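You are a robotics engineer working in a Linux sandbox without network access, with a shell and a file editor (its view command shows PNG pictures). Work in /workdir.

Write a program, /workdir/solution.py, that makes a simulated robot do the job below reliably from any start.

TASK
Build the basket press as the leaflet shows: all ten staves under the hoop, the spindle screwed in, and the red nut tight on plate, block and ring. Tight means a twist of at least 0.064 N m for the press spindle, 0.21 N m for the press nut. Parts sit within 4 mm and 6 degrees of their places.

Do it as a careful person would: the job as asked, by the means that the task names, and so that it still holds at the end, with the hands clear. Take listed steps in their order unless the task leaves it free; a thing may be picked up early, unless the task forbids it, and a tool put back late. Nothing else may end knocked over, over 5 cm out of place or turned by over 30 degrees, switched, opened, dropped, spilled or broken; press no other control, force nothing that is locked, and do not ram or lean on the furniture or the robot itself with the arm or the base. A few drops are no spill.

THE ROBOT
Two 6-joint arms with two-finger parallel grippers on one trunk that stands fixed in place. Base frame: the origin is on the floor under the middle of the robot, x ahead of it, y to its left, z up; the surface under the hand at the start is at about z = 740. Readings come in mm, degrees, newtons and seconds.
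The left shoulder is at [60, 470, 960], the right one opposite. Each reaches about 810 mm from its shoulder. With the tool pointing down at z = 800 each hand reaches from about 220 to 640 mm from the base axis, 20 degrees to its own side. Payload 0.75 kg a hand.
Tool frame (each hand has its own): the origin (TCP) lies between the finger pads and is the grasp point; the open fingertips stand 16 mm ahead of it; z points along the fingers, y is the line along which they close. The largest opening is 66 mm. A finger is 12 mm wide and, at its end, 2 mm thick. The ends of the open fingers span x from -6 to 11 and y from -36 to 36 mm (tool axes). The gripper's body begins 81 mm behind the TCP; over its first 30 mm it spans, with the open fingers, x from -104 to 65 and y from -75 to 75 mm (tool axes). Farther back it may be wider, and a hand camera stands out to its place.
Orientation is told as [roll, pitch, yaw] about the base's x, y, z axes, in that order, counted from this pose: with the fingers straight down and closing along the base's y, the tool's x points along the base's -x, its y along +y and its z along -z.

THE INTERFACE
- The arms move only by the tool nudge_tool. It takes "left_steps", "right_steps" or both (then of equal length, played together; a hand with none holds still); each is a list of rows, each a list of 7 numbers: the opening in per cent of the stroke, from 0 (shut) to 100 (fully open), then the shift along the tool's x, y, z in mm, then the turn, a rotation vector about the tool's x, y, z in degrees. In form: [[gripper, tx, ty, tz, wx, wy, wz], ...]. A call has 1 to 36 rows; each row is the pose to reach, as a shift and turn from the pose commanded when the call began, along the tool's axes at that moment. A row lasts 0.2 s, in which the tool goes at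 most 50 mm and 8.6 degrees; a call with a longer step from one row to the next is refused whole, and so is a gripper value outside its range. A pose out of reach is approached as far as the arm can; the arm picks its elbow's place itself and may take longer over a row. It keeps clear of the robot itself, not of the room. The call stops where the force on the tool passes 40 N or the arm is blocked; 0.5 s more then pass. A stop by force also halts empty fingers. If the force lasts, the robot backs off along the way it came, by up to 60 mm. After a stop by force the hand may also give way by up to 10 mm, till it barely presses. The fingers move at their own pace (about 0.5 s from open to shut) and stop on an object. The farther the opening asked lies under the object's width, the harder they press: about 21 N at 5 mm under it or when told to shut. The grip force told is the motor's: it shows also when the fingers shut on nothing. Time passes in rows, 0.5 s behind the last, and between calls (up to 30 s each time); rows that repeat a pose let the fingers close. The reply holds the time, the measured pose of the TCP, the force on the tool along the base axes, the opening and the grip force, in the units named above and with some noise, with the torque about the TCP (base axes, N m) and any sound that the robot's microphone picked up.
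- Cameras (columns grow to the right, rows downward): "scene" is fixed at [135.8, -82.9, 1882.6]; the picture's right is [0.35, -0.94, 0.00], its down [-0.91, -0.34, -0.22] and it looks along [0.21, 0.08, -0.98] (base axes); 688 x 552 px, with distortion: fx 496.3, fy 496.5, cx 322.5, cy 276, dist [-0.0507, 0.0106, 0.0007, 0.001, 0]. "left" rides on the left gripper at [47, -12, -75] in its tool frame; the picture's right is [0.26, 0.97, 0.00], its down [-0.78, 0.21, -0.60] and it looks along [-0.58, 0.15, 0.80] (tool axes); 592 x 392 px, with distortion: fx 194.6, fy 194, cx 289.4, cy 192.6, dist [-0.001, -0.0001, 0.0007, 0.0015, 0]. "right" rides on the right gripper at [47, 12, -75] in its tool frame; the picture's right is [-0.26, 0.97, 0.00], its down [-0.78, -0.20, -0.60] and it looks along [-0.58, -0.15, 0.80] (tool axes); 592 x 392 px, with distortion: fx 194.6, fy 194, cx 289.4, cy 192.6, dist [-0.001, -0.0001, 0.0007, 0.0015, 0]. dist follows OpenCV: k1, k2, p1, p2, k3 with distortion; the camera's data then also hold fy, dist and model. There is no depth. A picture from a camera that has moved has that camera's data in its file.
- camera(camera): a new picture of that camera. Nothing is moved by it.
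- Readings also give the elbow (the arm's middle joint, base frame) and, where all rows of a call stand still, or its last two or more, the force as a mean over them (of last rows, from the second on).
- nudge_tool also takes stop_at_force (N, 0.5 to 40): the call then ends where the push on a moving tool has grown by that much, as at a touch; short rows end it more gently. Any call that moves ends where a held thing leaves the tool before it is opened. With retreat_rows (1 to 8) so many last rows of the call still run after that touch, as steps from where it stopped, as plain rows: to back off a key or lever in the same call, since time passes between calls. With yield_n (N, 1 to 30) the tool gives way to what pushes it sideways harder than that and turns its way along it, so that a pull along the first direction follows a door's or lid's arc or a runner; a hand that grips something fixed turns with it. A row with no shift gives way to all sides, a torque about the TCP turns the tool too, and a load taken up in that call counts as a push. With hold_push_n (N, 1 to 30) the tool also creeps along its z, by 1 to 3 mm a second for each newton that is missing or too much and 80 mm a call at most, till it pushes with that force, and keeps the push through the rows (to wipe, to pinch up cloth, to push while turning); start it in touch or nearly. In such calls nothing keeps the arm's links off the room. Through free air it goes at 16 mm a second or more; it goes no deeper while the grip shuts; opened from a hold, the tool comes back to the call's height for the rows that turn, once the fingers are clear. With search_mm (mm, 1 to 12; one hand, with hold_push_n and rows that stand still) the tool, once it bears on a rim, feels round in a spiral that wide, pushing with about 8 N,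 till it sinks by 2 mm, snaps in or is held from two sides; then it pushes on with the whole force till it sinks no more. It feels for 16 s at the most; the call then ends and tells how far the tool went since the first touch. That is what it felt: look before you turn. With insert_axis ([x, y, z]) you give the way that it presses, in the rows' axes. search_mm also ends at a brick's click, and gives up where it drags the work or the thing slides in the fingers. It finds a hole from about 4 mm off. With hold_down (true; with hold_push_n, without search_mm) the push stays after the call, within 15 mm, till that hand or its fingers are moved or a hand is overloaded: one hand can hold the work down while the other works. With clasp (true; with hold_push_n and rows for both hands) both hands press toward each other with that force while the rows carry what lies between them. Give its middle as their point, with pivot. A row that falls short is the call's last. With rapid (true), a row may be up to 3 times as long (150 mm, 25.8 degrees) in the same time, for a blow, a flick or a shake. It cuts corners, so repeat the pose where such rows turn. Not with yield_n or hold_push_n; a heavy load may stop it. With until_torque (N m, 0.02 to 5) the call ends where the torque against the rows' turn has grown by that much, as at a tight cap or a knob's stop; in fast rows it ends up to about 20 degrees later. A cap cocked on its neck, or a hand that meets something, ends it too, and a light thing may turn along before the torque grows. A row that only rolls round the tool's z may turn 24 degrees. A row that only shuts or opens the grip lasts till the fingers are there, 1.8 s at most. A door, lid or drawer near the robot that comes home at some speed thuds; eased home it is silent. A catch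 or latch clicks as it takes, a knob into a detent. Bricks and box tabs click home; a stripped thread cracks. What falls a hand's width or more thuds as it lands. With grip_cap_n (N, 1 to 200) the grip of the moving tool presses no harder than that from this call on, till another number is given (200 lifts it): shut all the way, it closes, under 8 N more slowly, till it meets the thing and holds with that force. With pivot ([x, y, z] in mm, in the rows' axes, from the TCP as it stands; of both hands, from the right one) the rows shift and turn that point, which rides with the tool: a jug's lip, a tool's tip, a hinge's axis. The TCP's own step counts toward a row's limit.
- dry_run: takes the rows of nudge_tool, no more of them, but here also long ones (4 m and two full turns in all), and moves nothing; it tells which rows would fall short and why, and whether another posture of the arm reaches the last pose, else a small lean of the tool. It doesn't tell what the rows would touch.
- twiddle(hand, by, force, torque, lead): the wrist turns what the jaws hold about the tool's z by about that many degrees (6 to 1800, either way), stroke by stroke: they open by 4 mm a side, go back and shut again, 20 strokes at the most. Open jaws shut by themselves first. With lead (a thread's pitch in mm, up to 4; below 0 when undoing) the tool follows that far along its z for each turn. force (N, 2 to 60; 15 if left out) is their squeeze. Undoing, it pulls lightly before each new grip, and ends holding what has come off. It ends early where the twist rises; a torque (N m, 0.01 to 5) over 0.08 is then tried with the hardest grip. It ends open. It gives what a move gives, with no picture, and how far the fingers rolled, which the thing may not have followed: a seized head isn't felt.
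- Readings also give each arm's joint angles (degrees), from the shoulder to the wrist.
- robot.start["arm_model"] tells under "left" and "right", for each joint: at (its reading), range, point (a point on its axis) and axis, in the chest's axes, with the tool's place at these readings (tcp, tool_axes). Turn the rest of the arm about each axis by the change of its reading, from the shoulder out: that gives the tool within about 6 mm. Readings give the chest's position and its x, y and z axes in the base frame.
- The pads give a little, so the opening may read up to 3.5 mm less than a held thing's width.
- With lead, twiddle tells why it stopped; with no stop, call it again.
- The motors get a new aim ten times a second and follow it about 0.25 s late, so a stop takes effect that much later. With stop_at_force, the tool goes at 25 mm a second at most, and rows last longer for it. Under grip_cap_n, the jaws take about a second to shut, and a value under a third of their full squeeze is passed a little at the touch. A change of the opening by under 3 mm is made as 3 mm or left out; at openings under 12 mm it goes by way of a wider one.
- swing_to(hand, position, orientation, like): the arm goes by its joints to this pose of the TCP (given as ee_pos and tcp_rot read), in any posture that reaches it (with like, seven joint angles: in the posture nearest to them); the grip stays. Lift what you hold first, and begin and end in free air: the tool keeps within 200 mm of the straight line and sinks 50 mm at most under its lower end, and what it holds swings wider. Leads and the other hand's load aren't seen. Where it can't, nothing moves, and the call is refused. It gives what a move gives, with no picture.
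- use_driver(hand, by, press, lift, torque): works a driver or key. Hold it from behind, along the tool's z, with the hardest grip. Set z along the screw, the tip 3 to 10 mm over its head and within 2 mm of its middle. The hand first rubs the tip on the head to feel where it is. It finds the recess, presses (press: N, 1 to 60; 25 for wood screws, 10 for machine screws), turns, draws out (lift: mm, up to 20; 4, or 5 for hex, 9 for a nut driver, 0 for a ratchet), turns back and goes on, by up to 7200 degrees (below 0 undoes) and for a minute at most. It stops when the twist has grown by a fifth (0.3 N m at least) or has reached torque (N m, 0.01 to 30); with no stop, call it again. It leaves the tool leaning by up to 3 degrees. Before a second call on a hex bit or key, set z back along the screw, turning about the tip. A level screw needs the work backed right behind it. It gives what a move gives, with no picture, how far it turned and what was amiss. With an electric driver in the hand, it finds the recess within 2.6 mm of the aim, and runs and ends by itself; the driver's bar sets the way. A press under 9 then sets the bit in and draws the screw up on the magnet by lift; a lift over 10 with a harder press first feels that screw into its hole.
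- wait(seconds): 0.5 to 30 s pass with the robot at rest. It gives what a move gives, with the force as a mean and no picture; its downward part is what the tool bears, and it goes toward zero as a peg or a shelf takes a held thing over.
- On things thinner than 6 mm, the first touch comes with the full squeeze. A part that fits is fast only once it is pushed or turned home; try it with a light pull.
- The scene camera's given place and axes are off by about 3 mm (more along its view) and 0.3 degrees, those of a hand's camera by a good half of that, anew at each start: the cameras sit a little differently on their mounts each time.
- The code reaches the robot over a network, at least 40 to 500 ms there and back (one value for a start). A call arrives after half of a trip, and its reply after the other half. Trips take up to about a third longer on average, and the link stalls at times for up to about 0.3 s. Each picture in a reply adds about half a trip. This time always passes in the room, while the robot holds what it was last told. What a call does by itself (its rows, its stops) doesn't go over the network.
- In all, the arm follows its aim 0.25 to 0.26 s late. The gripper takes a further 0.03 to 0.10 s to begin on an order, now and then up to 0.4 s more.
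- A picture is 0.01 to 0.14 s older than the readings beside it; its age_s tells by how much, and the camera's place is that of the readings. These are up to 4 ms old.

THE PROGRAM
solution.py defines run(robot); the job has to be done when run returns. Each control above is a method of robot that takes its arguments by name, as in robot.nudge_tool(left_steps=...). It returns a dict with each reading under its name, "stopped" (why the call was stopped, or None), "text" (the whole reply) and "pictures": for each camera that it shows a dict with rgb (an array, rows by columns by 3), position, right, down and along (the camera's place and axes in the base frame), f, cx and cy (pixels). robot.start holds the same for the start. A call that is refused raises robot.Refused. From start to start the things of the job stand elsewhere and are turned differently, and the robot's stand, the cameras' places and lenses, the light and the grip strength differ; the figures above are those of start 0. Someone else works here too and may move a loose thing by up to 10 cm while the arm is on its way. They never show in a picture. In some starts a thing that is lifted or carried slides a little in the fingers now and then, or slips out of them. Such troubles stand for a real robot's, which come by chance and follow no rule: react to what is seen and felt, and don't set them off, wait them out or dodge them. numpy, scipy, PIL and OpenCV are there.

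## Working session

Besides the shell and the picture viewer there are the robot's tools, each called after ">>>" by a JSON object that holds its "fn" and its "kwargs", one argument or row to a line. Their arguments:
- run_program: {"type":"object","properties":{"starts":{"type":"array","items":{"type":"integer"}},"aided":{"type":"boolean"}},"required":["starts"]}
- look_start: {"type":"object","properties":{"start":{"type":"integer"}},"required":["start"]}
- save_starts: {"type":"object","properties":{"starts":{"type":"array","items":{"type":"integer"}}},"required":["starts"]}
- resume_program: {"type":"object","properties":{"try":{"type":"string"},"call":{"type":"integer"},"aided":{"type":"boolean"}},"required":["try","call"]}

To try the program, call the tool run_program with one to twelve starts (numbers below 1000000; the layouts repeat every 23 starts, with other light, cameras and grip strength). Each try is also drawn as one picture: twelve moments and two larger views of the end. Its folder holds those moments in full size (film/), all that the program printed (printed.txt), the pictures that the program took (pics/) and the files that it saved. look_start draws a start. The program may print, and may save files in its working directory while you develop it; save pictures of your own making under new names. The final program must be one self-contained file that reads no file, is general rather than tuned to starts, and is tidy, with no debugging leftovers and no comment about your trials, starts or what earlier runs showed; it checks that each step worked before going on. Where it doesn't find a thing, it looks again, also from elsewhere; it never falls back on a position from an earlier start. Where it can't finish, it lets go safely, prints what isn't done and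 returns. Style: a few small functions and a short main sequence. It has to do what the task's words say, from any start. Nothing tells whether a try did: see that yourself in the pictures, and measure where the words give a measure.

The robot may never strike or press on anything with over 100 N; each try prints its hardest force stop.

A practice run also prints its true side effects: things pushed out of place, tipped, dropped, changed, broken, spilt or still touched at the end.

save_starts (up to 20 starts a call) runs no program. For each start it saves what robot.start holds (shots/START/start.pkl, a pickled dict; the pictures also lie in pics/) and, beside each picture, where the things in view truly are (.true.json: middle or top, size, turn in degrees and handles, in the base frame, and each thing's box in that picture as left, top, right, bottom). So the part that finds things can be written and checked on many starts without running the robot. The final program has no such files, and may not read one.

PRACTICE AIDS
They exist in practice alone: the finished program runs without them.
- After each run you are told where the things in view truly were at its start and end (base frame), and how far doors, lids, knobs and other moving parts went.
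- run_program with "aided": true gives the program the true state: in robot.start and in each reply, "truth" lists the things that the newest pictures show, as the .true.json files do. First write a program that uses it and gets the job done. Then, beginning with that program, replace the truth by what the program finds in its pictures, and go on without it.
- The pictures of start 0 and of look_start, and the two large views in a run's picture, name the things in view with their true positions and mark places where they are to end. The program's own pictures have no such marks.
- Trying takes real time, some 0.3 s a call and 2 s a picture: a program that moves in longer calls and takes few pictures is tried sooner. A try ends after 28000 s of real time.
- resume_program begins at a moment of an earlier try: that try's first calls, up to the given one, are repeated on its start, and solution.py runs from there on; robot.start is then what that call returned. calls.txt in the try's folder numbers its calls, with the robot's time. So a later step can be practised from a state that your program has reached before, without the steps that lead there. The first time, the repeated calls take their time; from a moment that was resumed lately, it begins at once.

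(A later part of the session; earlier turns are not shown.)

```bash
cd /workdir && cat src/c_vision.py
```

```text
# ---------------------------------------------------------------- what is known, and how well

# How far things may be off: mm along x, y, z, and degrees about them.
ON_TABLE, IN_HAND = (2.5, 2.5, .1, .05, .05, 2), (1.2, .3, 1.2, .5, 1.5, .5)
IN_SEAT = defaultdict(lambda: (.4, .4, .1, .2, .2, .3), stave=(.3, .3, .1, .8, .3, .4), hoop=(2, 2, .1, .2, .2, .3))


def adjoint(T):
    """Turns a small motion given in the frame T into one about the base's origin."""
    R = T[:3, :3]
    return np.block([[R, np.cross(T[:3, 3], R.T).T], [np.zeros((3, 3)), R]])


class Belief:
    """Mean and covariance of all the small errors."""

    def __init__(self):
        self.x, self.P = np.zeros(0), np.zeros((0, 0))

    def add(self, size):
        self.x, self.P = np.pad(self.x, (0, size)), np.pad(self.P, (0, size))
        return np.arange(len(self.x) - size, len(self.x))

    def fade(self, index, sigma, keep=0.):
        """Keeps only that share of what was known of these errors."""
        factor = np.ones(len(self.x))
        factor[index] = keep
        self.x, self.P = self.x * factor, self.P * np.outer(factor, factor)
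        self.loosen(index, np.sqrt(1 - keep ** 2) * sigma)

    def loosen(self, index, sigma):
        self.P = self.P.copy()
        self.P[index, index] += np.square(sigma)


class Frame:
    """A pose that is known up to a small error, alone or riding on a parent."""

    def __init__(self, belief):
        self.belief, self.index = belief, belief.add(6)
        self.parent = self.pivot = self.rest = None

    def put(self, T, sigma, parent=None, pivot=None):
        """Sets the pose within the parent; sigma (mm, degrees) counts in the frame pivot."""
        self.parent, self.pivot = parent, T if pivot is None else pivot
        self.rest = inv(self.pivot) @ T
        self.belief.fade(self.index, np.r_[sigma[:3], radians(sigma[3:])])

    def local(self):
        return self.pivot @ twist(self.belief.x[self.index]) @ self.rest

    def pose(self):
        return self.parent.pose() @ self.local() if self.parent else self.local()

    def motion(self):
        """How this frame moves with each error."""
        M = self.parent.motion() if self.parent else np.zeros((6, len(self.belief.x)))
        M[:, self.index] += adjoint(self.pose() @ inv(self.rest))
        return M


class Thing(Frame):
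    """Something on the table, in a hand, or standing by its depth in a parent thing."""

    def __init__(self, belief, kind):
        super().__init__(belief)
        self.kind, self.body, self.depth = kind, BODIES[kind], 0.

    def loosen(self, scale):
        """Allows for its having moved a little in the ways that its support lets it."""
        sigma = IN_HAND if isinstance(self.parent, Linkage) else IN_SEAT[self.kind] if self.parent else ON_TABLE
        self.belief.loosen(self.index, scale * np.r_[sigma[:3], radians(sigma[3:])])


class Linkage:
    """Where a hand truly is: joints have offsets, bend under load and have play."""
    SIGMA = radians([.4, .5, .6, 1.2, 2, 1.5, .2, .3, 8, 8, 25, .4, .4, .4])
    STRAY = np.r_[.5, .5, .5, radians([.25, .25, .3])]

    def __init__(self, belief, side, q):
        self.belief, self.side, self.q = belief, side, q
        self.index, self.stray = belief.add(14), belief.add(6)
        belief.fade(self.index, self.SIGMA)
        belief.fade(self.stray, self.STRAY)

    def note(self, q):
        self.belief.fade(self.stray, self.STRAY, np.exp(-norm(q - self.q) / .8))
        self.q = q

    def loosen(self, scale):
        """Allows for the hand having moved within the wrist's play."""
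        self.belief.loosen(self.stray, scale * self.STRAY)

    def doubt(self, q):
        """How unsure the hand's place is at these readings."""
        A = (jacobian(self.side, q) * np.c_[[1, 1, 1, 100, 100, 100]]) @ self.basis(q)
        return np.trace(A @ self.belief.P[np.ix_(self.index, self.index)] @ A.T) ** .5

    def basis(self, q):
        load = gravity_load(self.side, q)
        return np.c_[np.eye(6), np.diag(load)[:, 1:], np.diag(np.tanh(load / [1, 1, 1, .01, .01, .004]))[:, 3:]]

    def pose(self, q=None):
        q, x = self.q if q is None else q, self.belief.x
        wrist = pose(p=(0, 0, -HAND_LENGTH))
        return fk(self.side, q + self.basis(q) @ x[self.index]) @ wrist @ twist(x[self.stray]) @ inv(wrist)

    def motion(self):
        M = np.zeros((6, len(self.belief.x)))
        M[:, self.index] = jacobian(self.side, self.q, np.zeros(3)) @ self.basis(self.q)
        M[:, self.stray] = adjoint(self.pose() @ pose(p=(0, 0, -HAND_LENGTH)))
        return M

    def solve(self, T):
        """The joint readings at which the tool truly stands at T, or None."""
        q = ik(self.side, T @ inv(self.pose()) @ fk(self.side, self.q))
        q = ik(self.side, T) if q is None else q
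        for _ in range(2):
            if q is not None:
                q = ik(self.side, T @ inv(self.pose(q)) @ fk(self.side, q))
        return q if q is not None and (q > JOINT_LOW).all() and (q < JOINT_HIGH).all() else None


# ---------------------------------------------------------------- pictures

def camera_pose(picture):
    axes = np.array([picture['right'], picture['down'], picture['along']]).T
    return pose(Rotation.from_matrix(axes).as_matrix(), picture['position'])


Fit = namedtuple('Fit', 'share count surprise uv normal offset found owner')


class View:
    """One picture, with the frame of its camera, the things about, and each arm's joints and opening."""

    def __init__(self, picture, camera, things, stances):
        self.picture, self.camera, self.things, self.stances = picture, camera, things, stances
        self.last, self.tag = None, picture.get('tag', ('s', 0))  #dbg
        self.image = cv2.GaussianBlur(picture['rgb'].astype(np.float32), (0, 0), .6)

    def eye(self):
        link = self.camera.parent
        return link.pose(self.stances[link][0]) @ self.camera.local() if link else self.camera.pose()

    def occluders(self):
        found = [(thing.body, thing.pose(), thing) for thing in self.things]
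        for link, (q, opening) in self.stances.items():
            bodies = arm_bodies(link.side, q, opening, link.pose(q))
            found += [(body, T, link) for body, T in bodies[:1 if link is self.camera.parent else None]]
        return found

    def project(self, points, C):
        p, local = self.picture, tf(inv(C), points)
        x, y = (np.where(local[..., 2] > 1, local[..., i] / np.maximum(local[..., 2], 1), 9) for i in (0, 1))
        k1, k2, p1, p2, _ = p['dist']
        r = np.minimum(x * x + y * y, 4)
        radial = 1 + k1 * r + k2 * r * r
        return np.stack([p['f'] * (x * radial + 2 * p1 * x * y + p2 * (r + 2 * x * x)) + p['cx'],
                         p['fy'] * (y * radial + p1 * (r + 2 * y * y) + 2 * p2 * x * y) + p['cy']], -1)

    def rays(self, uv):
        """The directions, in the camera's frame, in which these pixels look."""
        p = self.picture
        lens = np.array([[p['f'], 0, p['cx']], [0, p['fy'], p['cy']], [0, 0, 1]])
        return np.c_[cv2.undistortPoints(uv[:, None], lens, np.array(p['dist']))[:, 0], np.ones(len(uv))]

    def inside(self, uv, margin=3):
        return ((uv > margin) & (uv < np.array(self.image.shape[1::-1]) - 1 - margin)).all(-1)

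    def sample(self, uv, image=None):
        maps = uv.reshape(len(uv), -1, 2).astype(np.float32)
        image = self.image if image is None else image
        return cv2.remap(image, maps, None, cv2.INTER_CUBIC, borderMode=cv2.BORDER_REPLICATE).reshape(*uv.shape[:-1], -1)

    def pieces(self, body, T, C, length=7):
        """Short pieces of the edges that the body doesn't hide itself: three points each, in its frame."""
        eye, out = tf(inv(T), C[:3, 3]), [np.zeros((0, 3, 3))]
        for line in (line for solid in body.solids for line in solid.edges(eye)):
            line = np.linspace(*line, 13) if len(line) == 2 else line
            uv = self.project(tf(T, line), C)
            shown = self.inside(uv, -60)
            run = np.cumsum([0, *norm(np.diff(uv, axis=0), axis=1) * (shown[1:] & shown[:-1])])
            if run[-1] > 2:
                n = int(np.clip(run[-1] / length + .5, 1, 60))
                at = (np.arange(n)[:, None] + .5) / n * run[-1] + np.array([-.28, 0, .28]) * min(run[-1] / n, 10)
                out.append(np.stack([np.interp(at, run, line[:, i]) for i in range(3)], -1))
        out = np.vstack(out)
        return out[~np.any([s.hides(eye, out[:, 1], -.6) for s in body.solids], axis=0)]

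    def in_sight(self, points, C, screens):
        eye, seen = C[:3, 3], self.inside(self.project(points, C))
        for body, T, owner in screens:
            ray, to = points - eye, tf(T, body.middle) - eye
            along = (ray @ to / (ray * ray).sum(1)).clip(0, 1)
            near = seen & (norm(along[:, None] * ray - to, axis=1) < body.radius + 2)
            if near.any():
                pad = .8 if isinstance(owner, Linkage) else -.3
                hidden = [s.hides(tf(inv(T), eye), tf(inv(T), points[near]), pad) for s in body.solids]
                seen[near] = ~np.any(hidden, axis=0)
        return seen

    def visible(self, thing, C, screens):
        """The middles and the pixels of the thing's pieces that nothing hides."""
        T = thing.pose()
        points = tf(T, self.pieces(thing.body, T, C))
        uv = self.project(points, C)
        length = norm(uv[:, 2] - uv[:, 0], axis=1)
        keep = self.in_sight(points[:, 1], C, [s for s in screens if s[2] is not thing]) & (length < 10)
        return points[keep, 1], uv[keep]

    def edgelets(self, things):
        """Pixels, normals, sensitivity to every error, scale (px per mm) and owner of the visible pieces."""
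        C, moved, screens, out = self.camera.pose(), self.camera.motion(), self.occluders(), []
        for k, thing in enumerate(things):
            middle, uv = self.visible(thing, C, screens)
            normal = (uv[:, 2] - uv[:, 0])[:, ::-1] * [1, -1]
            normal /= norm(normal, axis=1, keepdims=True)
            pull = ((self.project(middle[:, None] + .01 * np.eye(3), C) - uv[:, 1:2]) * normal[:, None]).sum(2) / .01
            H = np.c_[pull, np.cross(middle, pull)] @ (thing.motion() - moved)
            out.append((uv, normal, H, norm(pull, axis=1), np.full(len(uv), k)))
        return [np.concatenate(column) for column in zip(*out)]

    def contrast(self, uv, normal, reach):
        """Offsets across each piece, and the colour step there as a multiple of the least that counts."""
        s = np.arange(-reach - .5, reach + .6, .5)
        colour = self.sample(uv[:, :, None] + s[:, None] * normal[:, None, None]).mean(1)
        return s[1:-1], norm(colour[:, 2:] - colour[:, :-2], axis=2) / (3 + .025 * colour[:, 1:-1].mean(2))

    def search(self, uv, normal, A, rng):
        """The errors, in units of sigma, under which the most pieces fall on edges."""
        power, V = np.linalg.eigh(A.T @ A / len(A))
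        wide = power > max([.06, *power[-9:-8]])
        if not wide.any():
            return np.zeros(A.shape[1])
        B, V = A @ V[:, wide], V[:, wide].T
        reach = int(np.clip(3.5 * np.percentile(norm(B, axis=1), 90), 3, 40))
        step = self.contrast(uv, normal, reach)[1]
        step = step / (step + 2.5)
        step = (step - cv2.blur(step, (17, 1))).astype(np.float32)
        rows, pixel = np.arange(len(A)), 1 / np.sqrt(power[wide])
        swarm = np.r_[np.zeros((1, len(V))), rng.normal(size=(2500, len(V))) * 1.3]
        for blur, kept in ((1.2, 60), (1, 30), (.7, 15), (.4, 8), (.2, 1)):
            at = np.rint(2 * (swarm @ B.T + reach)).astype(int).clip(0, 4 * reach)
            score = cv2.GaussianBlur(step, (11, 1), 2 * blur)[rows, at].sum(1) - .2 * (swarm ** 2).sum(1)
            best = swarm[np.argsort(-score)[:kept]]
            jitter = np.minimum(pixel * 1.2 * blur, .5)
            swarm = np.r_[best, best[rng.integers(kept, size=700)] + rng.normal(size=(700, len(V))) * jitter]
        return best[0] @ V

    def peaks(self, uv, normal):
        """For each piece the offset and strength of the nearest edge."""
        s, step = self.contrast(uv, normal, 3)
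        before, here, after = step[:, :-2], step[:, 1:-1], step[:, 2:]
        merit = np.where((here >= before) & (here > after), np.sqrt(here) * np.exp(-s[1:-1] ** 2 / 3), 0)
        rows, i = np.arange(len(uv)), merit.argmax(1)
        a, b, c = before[rows, i], here[rows, i], after[rows, i]
        return s[i + 1] + (.25 * (c - a) / np.maximum(2 * b - a - c, 1e-6)).clip(-.3, .3), b * (merit[rows, i] > 0)

    def fit(self, things, least=.5, commit=True):
        """Fits the things' edges. Returns the share of them found, and learns from them if that is enough."""
        link = self.camera.parent
        if link is None:
            return self.adjust(things, least, commit)
        now = link.q
        link.note(self.stances[link][0])
        share = self.adjust(things, least, commit)
        link.note(now)
        return share

    def adjust(self, things, least, commit):
        belief = self.camera.belief
        self.last = None  #dbg
        start, rng = belief.x, np.random.default_rng(0)
        uv, normal, H, scale, owner = self.edgelets(things)
        if len(uv) < 6:
            return None
        used = np.flatnonzero(abs(H).max(0) > 1e-6)
        values, vectors = np.linalg.eigh(belief.P[np.ix_(used, used)] * np.outer(*[abs(H[:, used]).max(0)] * 2))
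        vectors, values = vectors[:, values > 1e-6], values[values > 1e-6]
        root = belief.P[:, used] @ (abs(H[:, used]).max(0)[:, None] * vectors / np.sqrt(values))
        z = self.search(uv, normal, H @ root, rng)
        for _ in range(3):
            belief.x = start + root @ z
            uv, normal, H, scale, owner = self.edgelets(things)
            if len(uv) < 6:
                belief.x = start
                return None
            offset, strength = self.peaks(uv, normal)
            A, left, spread = H @ root, offset, np.hypot(.3, .2 * scale)
            wanted = offset + A @ z
            for _ in range(4):
                weight = strength ** 2 / (strength ** 2 + 3) / (1 + (left / (1.5 * spread)) ** 2) ** 2 / (1.5 * spread) ** 2
                information = np.eye(len(z)) + A.T @ (weight[:, None] * A)
                z = np.linalg.solve(information, A.T @ (weight * wanted))
                left = wanted - A @ z
        found = (strength > 1) & (abs(left) < 2 * spread)
        self.last = Fit(found.mean(), found.sum(), norm(z), uv[:, 1], normal, offset, found, owner)
        belief.x = start
        if found.mean() >= least and commit:
            belief.x = start + root @ z
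            belief.P = belief.P - root @ (np.eye(len(z)) - np.linalg.inv(information)) @ root.T
        return found.mean()


def fit_all(views, things, least=.5):
    """Fits the things in several pictures, the clearest first. Returns the share of their edges found."""
    if len(views) > 2:
        trials = [(view.last.count * share ** 3, view) for view in views if (share := view.fit(things, commit=False))]
        views = [view for _, view in sorted(trials, key=lambda trial: -trial[0])]
    found = [view.last.found for view in views if view.fit(things, least) is not None]
    return sum(map(sum, found)) / (sum(map(len, found)) + 5)


def refit(views, things, loose):
    """As fit_all, but takes the loose frames to have moved where that explains clearly more edges."""
    belief, best = things[0].belief, (-1,)
    x, P = belief.x, belief.P
    tried = []  #dbg
    for scale in (0, 2, 5) if loose else (0,):
        belief.x, belief.P = x, P
        for frame in loose:
            frame.loosen(scale)
        share = fit_all(views, things)
        tried.append('%.2f' % share)  #dbg
        if share > best[0] + .08:
            best = share, belief.x, belief.P
            tried[-1] += '*'  #dbg
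        if best[0] > (.55 if scale else .72):
            break
    share, belief.x, belief.P = best
    say('    fit', things[0].kind, len(things), *tried, *[v.last and '%s%d:%.2f/%d' % (v.tag[0][0], v.tag[1], v.last.share, len(v.last.found)) for v in views])  #dbg
    return share
```

```bash
cd /workdir && cat src/d_robot.py
```

```text
# ---------------------------------------------------------------- the robot

OPEN = 66.
NOWHERE = flat(5000, 0, TABLE)


class Trouble(Exception):
    """A step did not go as planned."""


def sag(side, q):
    """How far each joint hangs off its command, and the half width of its friction band around that."""
    middle = radians(gravity_load(side, q) * [0, .79, .52, 4.3, 3.3, 8])
    return middle, radians([.16, .27, .38, .18, .3, .18]) + [0, .5 * abs(middle[1]), 0, 0, 0, 0]


class Arm:
    """Commands one arm so that its soft joints come to rest at the readings that are wanted."""

    def __init__(self, cell, side):
        self.cell, self.side, self.held, self.opening = cell, side, None, OPEN
        start = cell.robot.start
        self.link = Linkage(cell.belief, side, np.zeros(6))
        self.read(start)
        self.mount = inv(self.told(start)) @ camera_pose(start['pictures'][side])
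        self.camera = Frame(cell.belief)
        self.camera.put(self.mount, (1, 1, 1.5, .12, .12, .12), self.link)
        self.guess_aim()

    @property
    def q(self):
        return self.link.q

    def told(self, reply):
        turn = Rotation.from_euler('xyz', reply[self.side + '_tcp_rot'], degrees=True)
        return pose(turn.as_matrix() @ DOWNWARD, reply[self.side + '_ee_pos'])

    def read(self, reply):
        """Takes in the readings; the tool's pose sharpens the rounded joint angles."""
        q = radians(np.delete(reply[self.side + '_joint angles'], 2)) * JOINT_SIGN[self.side]
        T, F = self.told(reply), fk(self.side, q)
        weight = np.r_[[1 / 130] * 3, 1, 1, 1]
        A, miss = jacobian(self.side, q) * weight[:, None], np.r_[T[:3, 3] - F[:3, 3], rotvec(T[:3, :3] @ F[:3, :3].T)]
        self.link.note(q + np.linalg.solve(A.T @ A + np.eye(6), A.T @ (miss * weight)))
        self.width, self.force = reply[self.side + '_gripper_width'], np.array(reply[self.side + '_contact_force'])
        self.torque = reply[self.side + '_wrist_torque']

    def guess_aim(self):
        self.aim, self.play = self.q - sag(self.side, self.q)[0], np.zeros(6)

    def send(self, poses, **options):
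        """Commands these poses in turn."""
        for i in range(0, len(poses), 36):
            rows = [inv(fk(self.side, self.aim)) @ T for T in poses[i:i + 36]]
            rows = [[self.opening / OPEN * 100, *T[:3, 3].tolist(), *np.degrees(rotvec(T[:3, :3])).round(5).tolist()]
                    for T in rows]
            stopped = self.cell.nudge(**{self.side + '_steps': rows}, **options)
            aim = ik(self.side, poses[i + len(rows) - 1])
            if stopped or aim is None:
                self.guess_aim()
                raise Trouble(f'the {self.side} arm stopped: {stopped or "out of reach"}')
            self.aim = aim

    def grip(self, opening, **options):
        self.opening = min(opening, OPEN)
        self.send([fk(self.side, self.aim)] * 3, **options)

    def shift(self, by):
        """Shifts the command alone, to take back a push."""
        if norm(by) > 2:
            self.send([shifted(fk(self.side, self.aim), by)])

    def follow(self, path):
        """Passes these joint readings, each joint led by its friction in the way that it moves."""
        before, play, poses = self.q, self.play, [fk(self.side, self.aim)]
        for last, q in zip([before, *path], path):
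            middle, band = sag(self.side, q)
            play = np.clip(play + 10 * (q - last), -band, band)
            A, B = poses[-1], fk(self.side, q - middle + play)
            n = int(max(norm(B[:3, 3] - A[:3, 3]) / 45, norm(rotvec(A[:3, :3].T @ B[:3, :3])) / .14)) + 1
            poses += [blend(A, B, (i + 1) / n) for i in range(n)]
        self.send(poses[1:])
        self.play = np.where(abs(self.q - before) > .008, play, np.clip(self.aim + middle - self.q, -band, band))

    def trace(self, poses):
        """Takes the tool through these true poses."""
        path = [self.link.solve(T) for T in poses]
        if any(q is None for q in path):
            raise Trouble(f'a place is out of the {self.side} arm\'s reach')
        self.follow(path)

    def line(self, T, step=10):
        A = self.link.pose()
        n = int(max(norm(T[:3, 3] - A[:3, 3]) / step, norm(rotvec(A[:3, :3].T @ T[:3, :3])) / .06)) + 1
        self.trace([blend(A, T, (i + 1) / n) for i in range(n)])

    def slide(self, point, shift):
        """Moves a point that rides with the hand by a small shift, without turning the command."""
        before, aim, play, rng = self.q, self.aim, self.play, np.random.default_rng(0)
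        effect = jacobian(self.side, before, point)[:3]
        cause, band = np.linalg.inv(jacobian(self.side, aim))[:, :3], sag(self.side, before)[1]
        poses, gone = [fk(self.side, aim)], np.zeros(3)
        for move in np.linspace(gone, shift, int(norm(shift) / 3) + 3)[1:]:
            best = want = move - gone
            for spread in (6, 3, 1.5, .7, .3, .1):
                shifts = np.r_[[best, 0 * best], best + rng.normal(size=(300, 3)) * spread]
                led = shifts @ cause.T + play
                result = (led - np.clip(led, -band, band)) @ effect.T
                i = ((((result - want) * [1, 1, .4]) ** 2).sum(1) + .002 * ((shifts - want) ** 2).sum(1)).argmin()
                best = shifts[i]
            gone, play = gone + result[i], np.clip(led[i], -band, band)
            poses.append(shifted(poses[-1], best))
        self.send(poses[1:])
        moved, led = self.q - before, self.aim - aim
        self.play = np.where((abs(moved) > .0015) & (moved * led > 0), np.sign(moved) * band,
                             np.clip(self.play + led - moved, -band, band))

    def settle(self, point, goal, tolerance=.5):
        """Brings a point, given in the tool's frame, to the goal, going by the readings."""
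        for _ in range(3):
            at = tf(self.link.pose(), point)
            if norm((goal - at) * [1, 1, .4]) > tolerance:
                self.slide(at, goal - at)


class Cell:
    """The robot, the things on its table, and what is known about them."""

    def __init__(self, robot):
        self.robot, self.belief, self.things, self.fitted, self.fences = robot, Belief(), [], [], []
        self.arms = [Arm(self, side) for side in SHOULDER]
        self.overhead = Frame(self.belief)
        self.overhead.put(camera_pose(robot.start['pictures']['scene']), (2.5, 2.5, 5, .25, .25, .25))

    def other(self, arm):
        return self.arms[arm is self.arms[0]]

    def add(self, kind, parent=None, local=NOWHERE, depth=0.):
        """A new thing: far away until it is found, or in its place in a parent."""
        thing = Thing(self.belief, kind)
        thing.put(local, np.multiply(IN_SEAT[kind], .5), parent)
        thing.depth = depth
        self.things.append(thing)
        return thing

    def the(self, kind):
        return next(thing for thing in self.things if thing.kind == kind)

    def kit(self, thing):
        return [thing] + [t for t in self.things if t.parent is thing]

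    def standing(self):
        return [t for t in self.things if not isinstance(t.parent, Linkage)]

    def landmarks(self):
        return [t for t in self.standing() if t.kind != 'leaflet']

    def nudge(self, **arguments):
        reply = self.robot.nudge_tool(**arguments)
        for arm in self.arms:
            arm.read(reply)
        return reply['stopped']

    def view(self, arm=None, picture=None):
        """A new picture from that arm's camera, or from the scene camera."""
        if picture is None:
            name = arm.side if arm else 'scene'
            picture = self.robot.camera(camera=name)['pictures'][name]
            q = ik(arm.side, camera_pose(picture) @ inv(arm.mount)) if arm else None
            if q is not None and abs(q - arm.q).max() < .1:
                arm.link.note(q)
        return View(picture, arm.camera if arm else self.overhead, self.things, {a.link: (a.q, a.width) for a in self.arms})
```

```bash
cd /workdir && cat src/e_plan.py src/e_travel.py
```

```text
# ---------------------------------------------------------------- free space

ROOMY = 18.                       # the least gap kept while swinging
REST = {side: ik(side, pose(leaning(0, 0), (270, y, 1090))) for side, y in (('left', 400), ('right', -400))}


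def joint_path(stops):
    """Even steps through these joint readings, none of which takes the hand much over 30 mm."""
    reached = np.cumsum([0, *norm(np.diff(stops, axis=0) * [650, 650, 500, 260, 300, 230], axis=1) + 1e-6])
    at = np.linspace(0, reached[-1], int(reached[-1] / 30) + 2)[1:]
    return np.array([np.interp(at, reached, angles) for angles in np.transpose(stops)]).T


class Space:
    """What one arm has to keep clear of: things, fences, and the other arm as it stands or in the postures given."""

    def __init__(self, cell, arm, postures=None, without=(), loaded=True):
        self.arm, other = arm, cell.other(arm)
        solids = [(t.body, t.pose(), 0) for t in cell.things if t is not arm.held and t not in without]
        solids += [(b, T, 0) for b, T in cell.fences]
        for q in [other.q] if postures is None else postures:
            solids += [(b, T, 12) for b, T in arm_bodies(other.side, q, other.opening, other.link.pose(q))]
        self.solids = [(b, inv(T), tf(T, b.cloud), pad) for b, T, pad in solids]
        self.centres = np.array([tf(T, b.middle) for b, T, _ in solids])
        self.radii = np.array([b.radius + pad for b, _, pad in solids])
        self.load = [(arm.held.body, arm.held.local())] if arm.held and loaded else []

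    def gap(self, q, opening, gap=ROOMY):
        """The least gap at these joint readings, up to the one given."""
        tool = self.arm.link.pose(q)
        for body, T in arm_bodies(self.arm.side, q, opening, tool) + [(b, tool @ T) for b, T in self.load]:
            cloud, back = tf(T, body.cloud), inv(T)
            gap = min(gap, cloud[:, 2].min() - TABLE)
            for i in np.flatnonzero(norm(self.centres - tf(T, body.middle), axis=1) < self.radii + body.radius + gap):
                other, to_other, points, pad = self.solids[i]
                gap = min(other.distance(tf(to_other, cloud), gap + pad), body.distance(tf(back, points), gap + pad)) - pad
        return gap

    def way_out(self, T, opening, shortest=36):
        """The straight shift that takes the hand from T into the open with most room to spare, or None."""
        q = self.arm.link.solve(T)
        if q is None:
            return None
        floor, home = min(self.gap(q, opening) - .7, 4), heading(SHOULDER[self.arm.side] - T[:3, 3])
        ways = [UP, -T[:3, 2]] + [rot(2, home + radians(a)) @ rot(1, radians(t)) @ UP
                                  for t, a in product((25, 55, 80), (0, 50, -50, 100, -100, 180))]
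        best, least = None, np.inf
        for k, way in enumerate(ways):
            cost = 60. * (k > 1)
            for length in (6, 12, 24, 36, 50, 65, 80, 100, 120, 145):
                q = self.arm.link.solve(shifted(T, length * way))
                gap = -np.inf if q is None else self.gap(q, opening)
                cost += (ROOMY - gap) ** 2 + 10
                if gap < floor or cost > least:
                    break
                total = cost + 20 * (ROOMY - gap) ** 2
                if gap > 9 and length >= shortest and total < least:
                    best, least = length * way, total
        return best

    def crowding(self, path, floor, limit):
        """What a path costs for its length and for gaps that don't grow from floor at its ends up to 40 mm."""
        cost = len(path) / 4
        for i, q in enumerate(path):
            need = min(floor + 4 * min(i, len(path) - 1 - i), 40)
            gap = self.gap(q, self.arm.width, need)
            cost += (need - gap) ** 2 / max(gap, 1)
            if gap < min(floor, 4) or cost > limit:
                return np.inf
        return cost

    def righted(self, q):
        """The readings with the wrist turned so that the load hangs upright, as far as the wrist allows."""
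        T = self.arm.link.pose(q) @ pose(p=(0, 0, -HAND_LENGTH))
        axis = np.cross((T @ self.load[0][1])[:3, 2], UP)
        for share in (1, .7, .4):
            R = Rotation.from_rotvec(share * axis).as_matrix() @ T[:3, :3]
            level = self.arm.link.solve(pose(R, T[:3, 3] + HAND_LENGTH * R[:, 2]))
            if level is not None and abs(level - q).max() < 1.2:
                return level
        return q

    def route(self, a, b):
        """Joint readings that lead through free air from a to b, or None. An upright load is kept so."""
        upright = self.load and all((self.arm.link.pose(q) @ self.load[0][1])[2, 2] > .95 for q in (a, b))
        floor = min(self.gap(q, self.arm.width) for q in (a, b)) - 1.5
        raised, rest = np.array([0, -1., 0, 0, 0, 0]), REST[self.arm.side]
        best, least = None, np.inf
        for via, (i, j) in product(([], [rest]), sorted(product((0, .15, .35), repeat=2), key=sum)):
            path = joint_path([a, a + i * raised, *via, b + j * raised, b])
            if upright:
                path = joint_path([a, *map(self.righted, path[2:-2:3]), b])
            cost = self.crowding(path, floor, least)
            best, least = (path, cost) if cost < least else (best, least)
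            if least < len(path) / 4 + 2:
                break
        return best


# ---------------------------------------------------------------- grips

Grip = namedtuple('Grip', 'tool width spread cost')


def pinch(azimuth, tilt, low, level, y=0.):
    """Tool pose whose finger ends reach down to low and lie squarely on the part's axis at the height level."""
    slope, rise, R = np.tan(abs(tilt)) + 1e-6, level - low, leaning(azimuth, tilt)
    behind, ahead = min(rise * slope, 14), np.clip(min(rise / slope, 14 / cos(tilt) - rise * slope), 0, 14)
    forward = np.copysign(1, tilt) * np.array([cos(azimuth), sin(azimuth), 0])
    return pose(R, (0, y, low) - forward * (ahead - behind) / 2 - R @ (PAD[int(tilt >= 0)], 0, TIP))


def family(width, spread, low, level, cost=0., azimuth=0, y=0., tilts=range(-60, 81, 10)):
    """Grips that differ in tilt; a positive tilt keeps the camera under the fingers, where it sees the part."""
    return [Grip(pinch(radians(azimuth), radians(t), low, level, y), width, spread, cost + ((t - 20) / 25) ** 2 + 2 * (t < 0))
            for t in tilts]


GRIPS = {
    'stave': [g for low, level, cost in ((78, 89, 0), (86, 93, 1), (90, 95, 3))
              for g in family(10, 20, low, level, cost) + family(28, 36, low, level, cost + 1, 90)]
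    + [g for azimuth in (72, 108) for g in family(29.5, 38, 82, 90, 20, azimuth, tilts=range(40, 81, 10))],
    'hoop': [g for y in (60.3, -60.3) for g in family(16, 26, 3, 15, y=y)],
    'spindle': family(13.4, 30, 118, 132, tilts=range(0, 81, 10)),
    'plate': family(41.6, 56, 62, 75) + family(41.6, 56, 73, 81, 1),
    'block': family(52, OPEN, 5, 13),
    'ring': family(36, 50, 3, 7),
    'nut': [g for a in range(-40, 41, 20) for g in family(30, 44, 5, 14, (a / 40) ** 2, a, tilts=range(-20, 71, 10))],
}
PASSING_GRIPS = family(13.4, 30, 58, 68, -6, tilts=(70, 80))      # these leave the spindle's top to the other hand
SYMMETRY = {'stave': 2, 'nut': 2}


def evenly(count):
    """Angles round the circle, each at no cost."""
    return {2 * pi * i / count: 0 for i in range(count)}


# ---------------------------------------------------------------- choosing hand and grip

class Seat(namedtuple('Seat', 'parent local angles mouth drops sweep', defaults=[0])):
    """A place for a part, at local on parent or on the table, that takes it at any of the angles (at their cost).

    The part meets it from the height mouth on, may be let go at one of the heights drops,
    and is given a first clockwise sweep if it is to be screwed.
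    """

    def pose(self, height=0., angle=0.):
        return (self.parent.pose() if self.parent else np.eye(4)) @ self.local @ flat(0, 0, height, angle)

    def height(self, thing):
        return (inv(self.pose()) @ thing.pose())[2, 3]


End = namedtuple('End', 'cost choice poses')
Plan = namedtuple('Plan', 'cost arm grip take give')
CLEAR_RAY = rot(1, radians(-13)) @ UP      # where a hand camera looks past its fingers
HOVER = 14.                       # how high over the mouth a part arrives


def strain(q):
    """How awkward a posture is: elbow nearly straight, wrist nearly straight, or a joint near its stop."""
    if q is None or (q < JOINT_LOW).any() or (q > JOINT_HIGH).any():
        return np.inf
    near = np.maximum(radians(20) - np.minimum(q - JOINT_LOW, JOINT_HIGH - q), 0)
    return (near ** 3).sum() / radians(8) ** 3 + (q[3] / radians(70)) ** 2


def cramp(gap):
    return np.inf if gap < 1.2 else (max(0, 7 - gap) / 2) ** 2


def takes(things, grip):
    for thing in things:
        T = thing.pose()
        for angle in evenly(SYMMETRY.get(thing.kind, 24)):
            tool = T @ flat(0, 0, 0, angle) @ grip.tool
            yield End(0, (thing, angle), [tool, shifted(tool, (thing.depth + 8) * UP)])


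def gives(seat, grip):
    T = seat.pose()
    for (angle, cost), drop in product(seat.angles.items(), seat.drops):
        swept = [(drop, angle - share * seat.sweep) for share in (.25, .5, .75, 1) if seat.sweep]
        poses = [T @ flat(0, 0, *stage) @ grip.tool for stage in [(drop, angle), (seat.mouth + HOVER, angle), *swept]]
        yield End(cost + (drop - seat.drops[0]) / 5, (angle, drop), poses)


def rated(arm, ends):
    """The ends within reach, with their strain added, the easiest first."""
    bias = inv(arm.link.pose(REST[arm.side])) @ fk(arm.side, REST[arm.side])
    ends = [e._replace(cost=e.cost + max(strain(ik(arm.side, T @ bias)) for T in e.poses)) for e in ends]
    return sorted((e for e in ends if e.cost < np.inf), key=lambda e: e.cost)


def roomiest(space, grip, ends, limit):
    """Of rated ends the best once the gaps count too; its cost is infinite if none stays under limit."""
    best = End(np.inf, None, [])
    for end in ends:
        if end.cost >= min(limit, best.cost):
            break
        postures = [space.arm.link.solve(T) for T in end.poses]
        if all(q is not None for q in postures):
            cost = end.cost + cramp(min(space.gap(q, grip.spread) for q in postures))
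            if cost < min(limit, best.cost) and space.way_out(end.poses[0], grip.spread) is not None:
                best = end._replace(cost=cost)
    return best


def choose(cell, things, seat, grips, arms):
    """The best plan to take one of the things and put it on the seat. Either may be left out."""
    free, options = [End(0, None, [])], []
    for arm, grip in product(arms, grips):
        giving = rated(arm, gives(seat, grip)) if seat else free
        taking = giving and (rated(arm, takes(things, grip)) if things else free)
        if taking:
            options.append(Plan(grip.cost + taking[0].cost + giving[0].cost, arm, grip, taking, giving))
    best, spaces = Plan(60., None, None, None, None), {}
    for arm in arms:
        other = cell.other(arm)
        parked = [REST[other.side]]
        spaces[arm] = Space(cell, arm, None if other.held else parked), Space(cell, arm, parked, things)
    for bound, arm, grip, taking, giving in sorted(options, key=lambda plan: plan.cost):
        if bound >= best.cost:
            break
        room = best.cost - grip.cost
        give = roomiest(spaces[arm][1], grip, giving, room - taking[0].cost) if seat else free[0]
        take = roomiest(spaces[arm][0], grip, taking, room - give.cost) if things else free[0]
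        if take.cost + give.cost < room:
            best = Plan(grip.cost + take.cost + give.cost, arm, grip, take, give)
    return best


def viewpoints(space, target, distances, rolls=(0,)):
    """Easy postures in the open from which the arm's camera looks at the target."""
    arm = space.arm
    for turn, tilt, distance, roll in product(range(-45, 46, 15), (15, 35, 55, 70), distances, rolls):
        R = leaning(heading(target - SHOULDER[arm.side]) + radians(turn), radians(tilt), radians(roll))
        q = arm.link.solve(pose(R, target - R @ (distance * CLEAR_RAY + arm.mount[:3, 3])))
        if strain(q) < 6 and space.gap(q, OPEN, 30) > 29:
            yield q


def vantage(cell, arm, things, postures=None):
    """The posture in which the arm's camera sees most edges of the things, or None."""
    view = cell.view(arm, cell.robot.start['pictures'][arm.side])

    def seen(q):
        view.stances[arm.link] = q, OPEN
        return sum(np.sqrt(len(view.visible(thing, view.eye(), view.occluders())[0])) for thing in things)

    target = tf(things[0].pose(), things[0].body.middle)
    return max(viewpoints(Space(cell, arm, postures), target, (200, 260, 340, 450)), key=seen, default=None)
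# ---------------------------------------------------------------- moving through free air

def leave(cell, arm):
    """Draws the hand out into the open, unless it is there."""
    space, T = Space(cell, arm), arm.link.pose()
    if space.gap(arm.q, arm.width) < ROOMY - 5:
        out = space.way_out(T, arm.width)
        say('  leave', arm.side, out)  #dbg
        if out is None:
            arm.slide(T[:3, 3], 45 * UP)
        else:
            arm.line(shifted(T, out), 15)


def travel(cell, arm, q):
    if abs(q - arm.q).max() > .04:
        leave(cell, arm)
        path = Space(cell, arm).route(arm.q, q)
        if path is None:
            raise Trouble(f'no free way for the {arm.side} arm')
        arm.follow(path)


def park(cell, arm):
    travel(cell, arm, REST[arm.side])
    if not arm.held and arm.opening < OPEN:
        arm.grip(OPEN)


def approach(cell, arm, T, shortest):
    """Swings the hand to where a straight move leads to T. Returns the direction back from there."""
    out = Space(cell, arm).way_out(T, arm.width, shortest)
    say('  approach', arm.side, out)  #dbg
    if out is None:
        raise Trouble(f'no room for the {arm.side} hand')
    travel(cell, arm, arm.link.solve(shifted(T, out)))
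    return unit(out)


def post(cell, arm, things, postures=None):
    """Sends a free hand to where it can watch the things, clear of the other arm's postures. Returns it in a list."""
    q = None if arm.held else vantage(cell, arm, things, postures)
    if q is None or Space(cell, arm).route(arm.q, q) is None:
        return []
    travel(cell, arm, q)
    return [arm]


def inspect(cell, things):
    """A close picture of the things, in a list, from the nearest free hand that can get one."""
    for arm in cell.arms:
        park(cell, arm)
    for arm in sorted(cell.arms, key=lambda arm: norm(things[0].pose()[:3, 3] - SHOULDER[arm.side])):
        if post(cell, arm, things):
            return [cell.view(arm)]
    return []
```

```bash
cd /workdir && cat src/f_fallen.py src/f_survey.py
```

```text
# ---------------------------------------------------------------- finding a long part that has fallen

def edge_field(image):
    """The edges of an image as doubled directions: complex numbers of a size up to 1."""
    image = np.log(image.clip(0) + 12)
    slope = cv2.Sobel(image, -1, 1, 0) - 1j * cv2.Sobel(image, -1, 0, 1)
    return ((slope ** 2).sum(2) / ((abs(slope) ** 2).sum(2) + .25)).astype(np.complex64)


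class Clues:
    """The edges in some pictures that none of the known things accounts for."""

    def __init__(self, views, things):
        self.pictures = []
        for view in views:
            eye, screens, free = view.eye(), view.occluders(), np.ones(view.image.shape[:2], np.uint8)
            for uv in (view.visible(thing, eye, screens)[1] for thing in things):
                cv2.polylines(free, np.rint(2 * uv[:, ::2] - uv[:, 1:2]).astype(np.int32), False, 0, 2)
            field = edge_field(view.image) * free
            field = cv2.GaussianBlur(np.dstack([field.real, field.imag]), (0, 0), .7) @ [1, 1j]
            self.pictures.append((view, eye, np.pad(field[1:-1, 1:-1], 1)))

    def support(self, points, directions, pictures=None):
        """How well all pictures show edges that pass these points in these directions; a mean over each row."""
        total = 0
        for view, eye, field in pictures or self.pictures:
            uv = view.project(points, eye)
            way = np.angle((view.project(points + directions, eye) - uv) @ [1j, 1])
            column, row = np.moveaxis(np.rint(uv).clip(0, np.array(field.shape[::-1]) - 1).astype(int), -1, 0)
            total = total + (field[row, column] * np.exp(2j * way)).real.clip(0).mean(-1)
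        return total

    def lines(self, length):
        """Straight edges in space over the table, as pairs of ends: each picture's, at the heights that suit the others."""
        found, heights = [], TABLE + np.array(list(product(np.arange(2, 175, 3.5), repeat=2)))
        heights = heights[heights.min(1) < TABLE + 80]
        for picture in self.pictures:
            view, eye, _ = picture
            for segment in cv2.createLineSegmentDetector(quant=1).detect(view.image[..., 1].astype(np.uint8))[0]:
                rays = view.rays(segment.reshape(2, 2)) @ eye[:3, :3].T
                ends = eye[:3, 3] + rays * ((heights - eye[2, 3]) / np.minimum(rays[:, 2], -.01))[..., None]
                span = norm(ends[:, 1] - ends[:, 0], axis=1)
                ends = ends[(span > .35 * length) & (span < 1.1 * length) & on_bench(ends.mean(1))]
                points, way = np.linspace(ends[:, 0], ends[:, 1], 9, axis=1)[:, 1:-1], .01 * np.diff(ends, axis=1)
                if len(ends) and norm(segment[0, :2] - segment[0, 2:]) > 12 and self.support(points[0], way[0], [picture]) > .15:
                    merit = self.support(points, way) * norm(way[:, 0], axis=1) ** .5
                    found += [(merit[i], ends[i]) for i in np.argsort(-merit)[:2]]
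        return [ends for _, ends in sorted(found, key=lambda line: -line[0])[:200]]


def on_bench(points):
    return ((points[:, :2] > np.min(BENCH, axis=1)) & (points[:, :2] < np.max(BENCH, axis=1))).all(1)


def toppled(cell, thing, views):
    """Poses in which a long part may lie, lean or stand, the likeliest first."""
    others, size, rng = [t for t in cell.standing() if t is not thing], thing.body.high - thing.body.low, np.random.default_rng(0)
    clues, corners = Clues(views, others), np.array(list(product((-.5, .5), (-.5, .5), (0,)))) * size
    points = np.array([c + (0, 0, z * size[2]) for c in corners for z in np.linspace(-.44, .44, 7)]
                      + [(x, y, z) * size for x, y, z in product((-.25, .25), (-.5, .5), (-.48, .48))])
    directions = np.array([UP] * 28 + [(1, 0, 0)] * 8)

    def best(turns, middles, count):
        turned = turns.as_matrix().swapaxes(1, 2)
        placed = points @ turned + middles[:, None]
        merit = clues.support(placed, directions @ turned) - .1 * (TABLE - 2 - placed[..., 2].min(1)).clip(0)
        order = np.argsort(-merit)[:count]
        return merit[order], turns[order], middles[order]

    found = []
    for a, b in clues.lines(size[2]):
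        way = unit(b - a)
        rolls = Rotation.from_euler('zyz', [(r, np.arccos(way[2]), heading(way)) for r in evenly(24) for _ in range(4)])
        middles = np.tile([a + way * size[2] / 2, b - way * size[2] / 2], (48, 1))
        found.append(best(rolls, middles + rolls.apply(np.tile(corners[[0, 0, 1, 1]], (24, 1))), 1))
    found, tried = sorted(found, key=lambda f: -f[0][0]), []
    for merit, turns, middles in found:
        T = pose(turns[0].as_matrix(), middles[0]) @ pose(p=-thing.body.middle)
        if len(tried) < 12 and all(norm(middles[0] - t[2][0]) > 8 for t in tried) and all(
                t.body.distance(tf(inv(t.pose()) @ T, thing.body.cloud), 1) > -4.5 for t in others):
            for spread in (2, 1.5, 1, .7, .5):
                i, jolt = rng.integers(len(turns), size=150), spread * rng.normal(size=(150, 6)) * (1, 1, 3, .02, .02, .12)
                merit, turns, middles = best(turns[i] * Rotation.from_rotvec(jolt[:, 3:]), middles[i] + turns[i].apply(jolt[:, :3]), 5)
            tried.append((merit, turns, middles))
    for merit, turns, middles in sorted(tried, key=lambda f: -f[0][0]):
        thing.merit = merit[0]  #dbg
        yield pose(turns[0].as_matrix(), middles[0]) @ pose(p=-thing.body.middle)
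# ---------------------------------------------------------------- finding things

MESH = 2.                         # mm per cell of the maps
BENCH = (130, 898), (-700, 596)
YAWS = {'base': range(-18, 18, 6), 'leaflet': range(-8, 9, 2), 'rack': range(0, 180, 3), 'nut': range(0, 180, 8),
        'holder': range(0, 90, 10)}
STATIONS = [[(350, 360, -5, -8), (450, 360, 22, -8), (450, 100, 22, -8), (350, 100, -5, -8)],     # x, y, tilt, azimuth
            [(300, 230, -15, -8), (540, 420, 45, 0), (540, 220, 45, -8), (480, 40, 38, -25)]]
UNSEEN = Body(box((200, 900), (-700, 900), (TABLE, 915))), np.eye(4)
NEXT_WORKPLACE = Body(box((150, 900), (440, 1200), (TABLE, 860)), box((150, 900), (700, 1200), (TABLE, 960)))


def plan_edges(parts):
    """The level edges that show from above, by height: places and doubled directions, as complex numbers."""
    eye, out = np.array([0, 0, 1e5]), {}
    lines = [tf(T, line) for body, T in parts for solid in body.solids for line in solid.edges(tf(inv(T), eye))]
    for a, b in (pair for line in lines for pair in pairwise(line) if abs(pair[0][2] - pair[1][2]) < .1):
        n = int(norm(b - a) / MESH) + 1
        points = a + (np.arange(n)[:, None] + .5) / n * (b - a)
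        hidden = np.any([s.hides(tf(inv(T), eye), tf(inv(T), points), -.6) for body, T in parts for s in body.solids], axis=0)
        for x, y, z in points[~hidden]:
            out.setdefault(round(z / 4) * 4, []).append((x + 1j * y, norm(b - a) / n * np.exp(2j * heading(b - a))))
    return {z: np.array(edges).T for z, edges in out.items()}


def edge_map(view, X, Y, z):
    """The picture's edges laid onto the plane at that height, as doubled directions."""
    uv = view.project(np.dstack([X, Y, np.full_like(X, TABLE + z)]), view.eye())
    return edge_field(view.sample(uv)) * view.inside(uv)


def match_map(edges, spectra, yaw, slack):
    """How well the edges, turned by yaw, match all pictures at each place, give or take slack."""
    total, stencils, size = sum(abs(d).sum() for _, d in edges.values()), {}, 2 * int(slack / MESH) + 1
    for z, (places, directions) in edges.items():
        stencil, at = np.zeros_like(spectra[0][z]), np.round(places * np.exp(1j * yaw) / MESH)
        np.add.at(stencil, (at.real.astype(int), at.imag.astype(int)), directions * np.exp(2j * yaw) / total)
        stencils[z] = fft2(stencil).conj()
    matches = (ifft2(sum(spectrum[z] * stencils[z] for z in edges)).real.clip(0) for spectrum in spectra)
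    return cv2.blur(sum(cv2.dilate(m, np.ones((size, size))) ** 2 for m in matches), (size // 2 | 1,) * 2)


def candidates(cell, thing, views, slack):
    """Places on the table where the thing may stand, the likeliest first."""
    kit = cell.kit(thing)
    edges = plan_edges([(thing.body, np.eye(4))] + [(t.body, t.local()) for t in kit[1:]])
    X, Y = np.meshgrid(*[np.arange(*span, MESH) for span in BENCH], indexing='ij')
    spectra = [{z: fft2(edge_map(view, X, Y, z)) for z in edges} for view in views]
    score, turned = np.zeros_like(X), np.zeros_like(X)
    for yaw in radians(YAWS.get(thing.kind, [0])):
        match = match_map(edges, spectra, yaw, slack)
        turned[match > score], score = yaw, np.maximum(score, match)
    ground = np.c_[X.ravel(), Y.ravel(), np.full(X.size, TABLE + 3)]
    for other in (t for t in cell.things if t not in kit and t.parent is None):
        points = tf(inv(other.pose()), ground)
        score[np.min([s.distance(points) for s in other.body.solids], axis=0).reshape(X.shape) < 8] = 0
    while score.max() > 0:
        best = np.unravel_index(score.argmax(), score.shape)
        yield flat(X[best], Y[best], TABLE, turned[best])
        score[np.hypot(X - X[best], Y - Y[best]) < 25] = 0


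def find(cell, thing, views):
    """Looks for a thing that stands on the table. Returns whether it is there."""
    belief, slack, trials = cell.belief, 24 if thing.kind == 'base' else 8, []
    sigma = (slack * .7, 25 if thing.kind == 'leaflet' else slack * .7, .2, .1, .1, 4)
    x, P = belief.x, belief.P
    for T in islice(candidates(cell, thing, views, slack), 4):
        belief.x, belief.P = x, P
        thing.put(T, sigma)
        trials.append((fit_all(views, cell.kit(thing), .55), T, belief.x, belief.P))
        if trials[-1][0] > .8:
            break
    say('  find', thing.kind, [(round(float(t[0]), 2), t[1][:2, 3].tolist()) for t in trials])  #dbg
    for share, T, *state in sorted(trials, key=lambda trial: -trial[0])[:2]:
        thing.put(T, sigma)
        belief.x, belief.P = state
        if thing.kind == 'leaflet' and share > .3:      # an obstacle only: its shape is too rough to learn from
            T, belief.x, belief.P = thing.pose(), x, P
            thing.put(T, ON_TABLE)
            return True
        if share > .6 or share > .3 and refit(inspect(cell, cell.kit(thing)), cell.kit(thing), [thing]) > .5:
            return True
    belief.x, belief.P = x, P
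    thing.put(NOWHERE, sigma)
    return False


def scan(cell, stations):
    """Pictures of the table: one from above with the arms out of the way, and one from each hand at each station."""
    for arm in sorted(cell.arms, key=lambda arm: -abs(arm.link.pose()[1, 3])):
        park(cell, arm)
    views = [cell.view()]
    for arm in (arm for arm in cell.arms if not arm.held):
        side = np.sign(SHOULDER[arm.side][1])
        for x, y, tilt, azimuth in stations:
            q = arm.link.solve(pose(leaning(side * radians(azimuth), radians(tilt)), (x, side * y, 985)))
            if q is not None:
                travel(cell, arm, q)
                views.append(cell.view(arm))
        park(cell, arm)
    return views


def look_around(cell, target):
    """Pictures of a place from directions that lie far apart."""
    for arm in cell.arms:
        park(cell, arm)
    views = [cell.view()]
    for arm in cell.arms:
        def novelty(q):
            ray = unit(tf(arm.link.pose(q), arm.mount[:3, 3]) - target)
            return min(norm(ray - unit(view.eye()[:3, 3] - target)) for view in views) + ray[2] / 2

        postures = list(viewpoints(Space(cell, arm), target, (280, 360)))
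        for _ in postures[:3]:
            travel(cell, arm, max(postures, key=novelty))
            views.append(cell.view(arm))
            refit(views[-1:], cell.landmarks(), [arm.link])
        park(cell, arm)
    return views


def survey(cell, things):
    """Finds these things, wherever they stand. Till then the arms keep above all that may be on the table."""
    views = []
    cell.fences.append(UNSEEN)
    try:
        for stations in STATIONS:
            views += scan(cell, stations)
            things = [thing for thing in things if not find(cell, thing, views)]
            if not things:
                return
    finally:
        cell.fences.pop()
    raise Trouble('not found: ' + ', '.join(thing.kind for thing in things))


def calibrate(cell, arm):
    """Looks at the base from those postures in which the hand's place is least sure."""
    postures = list(viewpoints(Space(cell, arm), cell.the('base').pose()[:3, 3], [330], (0, 60, -60, 120, -120)))
    for _ in range(4):
        say('  doubt', np.percentile([arm.link.doubt(q) for q in postures], [0, 50, 100]), len(postures))  #dbg
        postures.sort(key=arm.link.doubt)
        travel(cell, arm, postures.pop())
        before = arm.link.pose()  #dbg
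        refit([cell.view(arm)], cell.landmarks(), [arm.link])
        say('  calibrated', np.degrees(arm.q), err(arm.link.pose(), before))  #dbg
    park(cell, arm)


def find_parts(cell):
    things = [cell.add(kind) for kind in ('base', 'leaflet', 'rack', 'hoop', 'plate', 'nut', 'holder', 'block', 'ring')]
    for slot in SLOTS:
        cell.add('stave', cell.the('rack'), slot, 18)
    cell.add('spindle', cell.the('holder'), flat(0, 0, 6), 34)
    survey(cell, things)
    base = cell.the('base')
    cell.fences += [(NEXT_WORKPLACE, flat(0, base.pose()[1, 3], 0)), (leaflet_body(900), cell.the('leaflet').pose())]
    for arm in cell.arms:
        calibrate(cell, arm)
```

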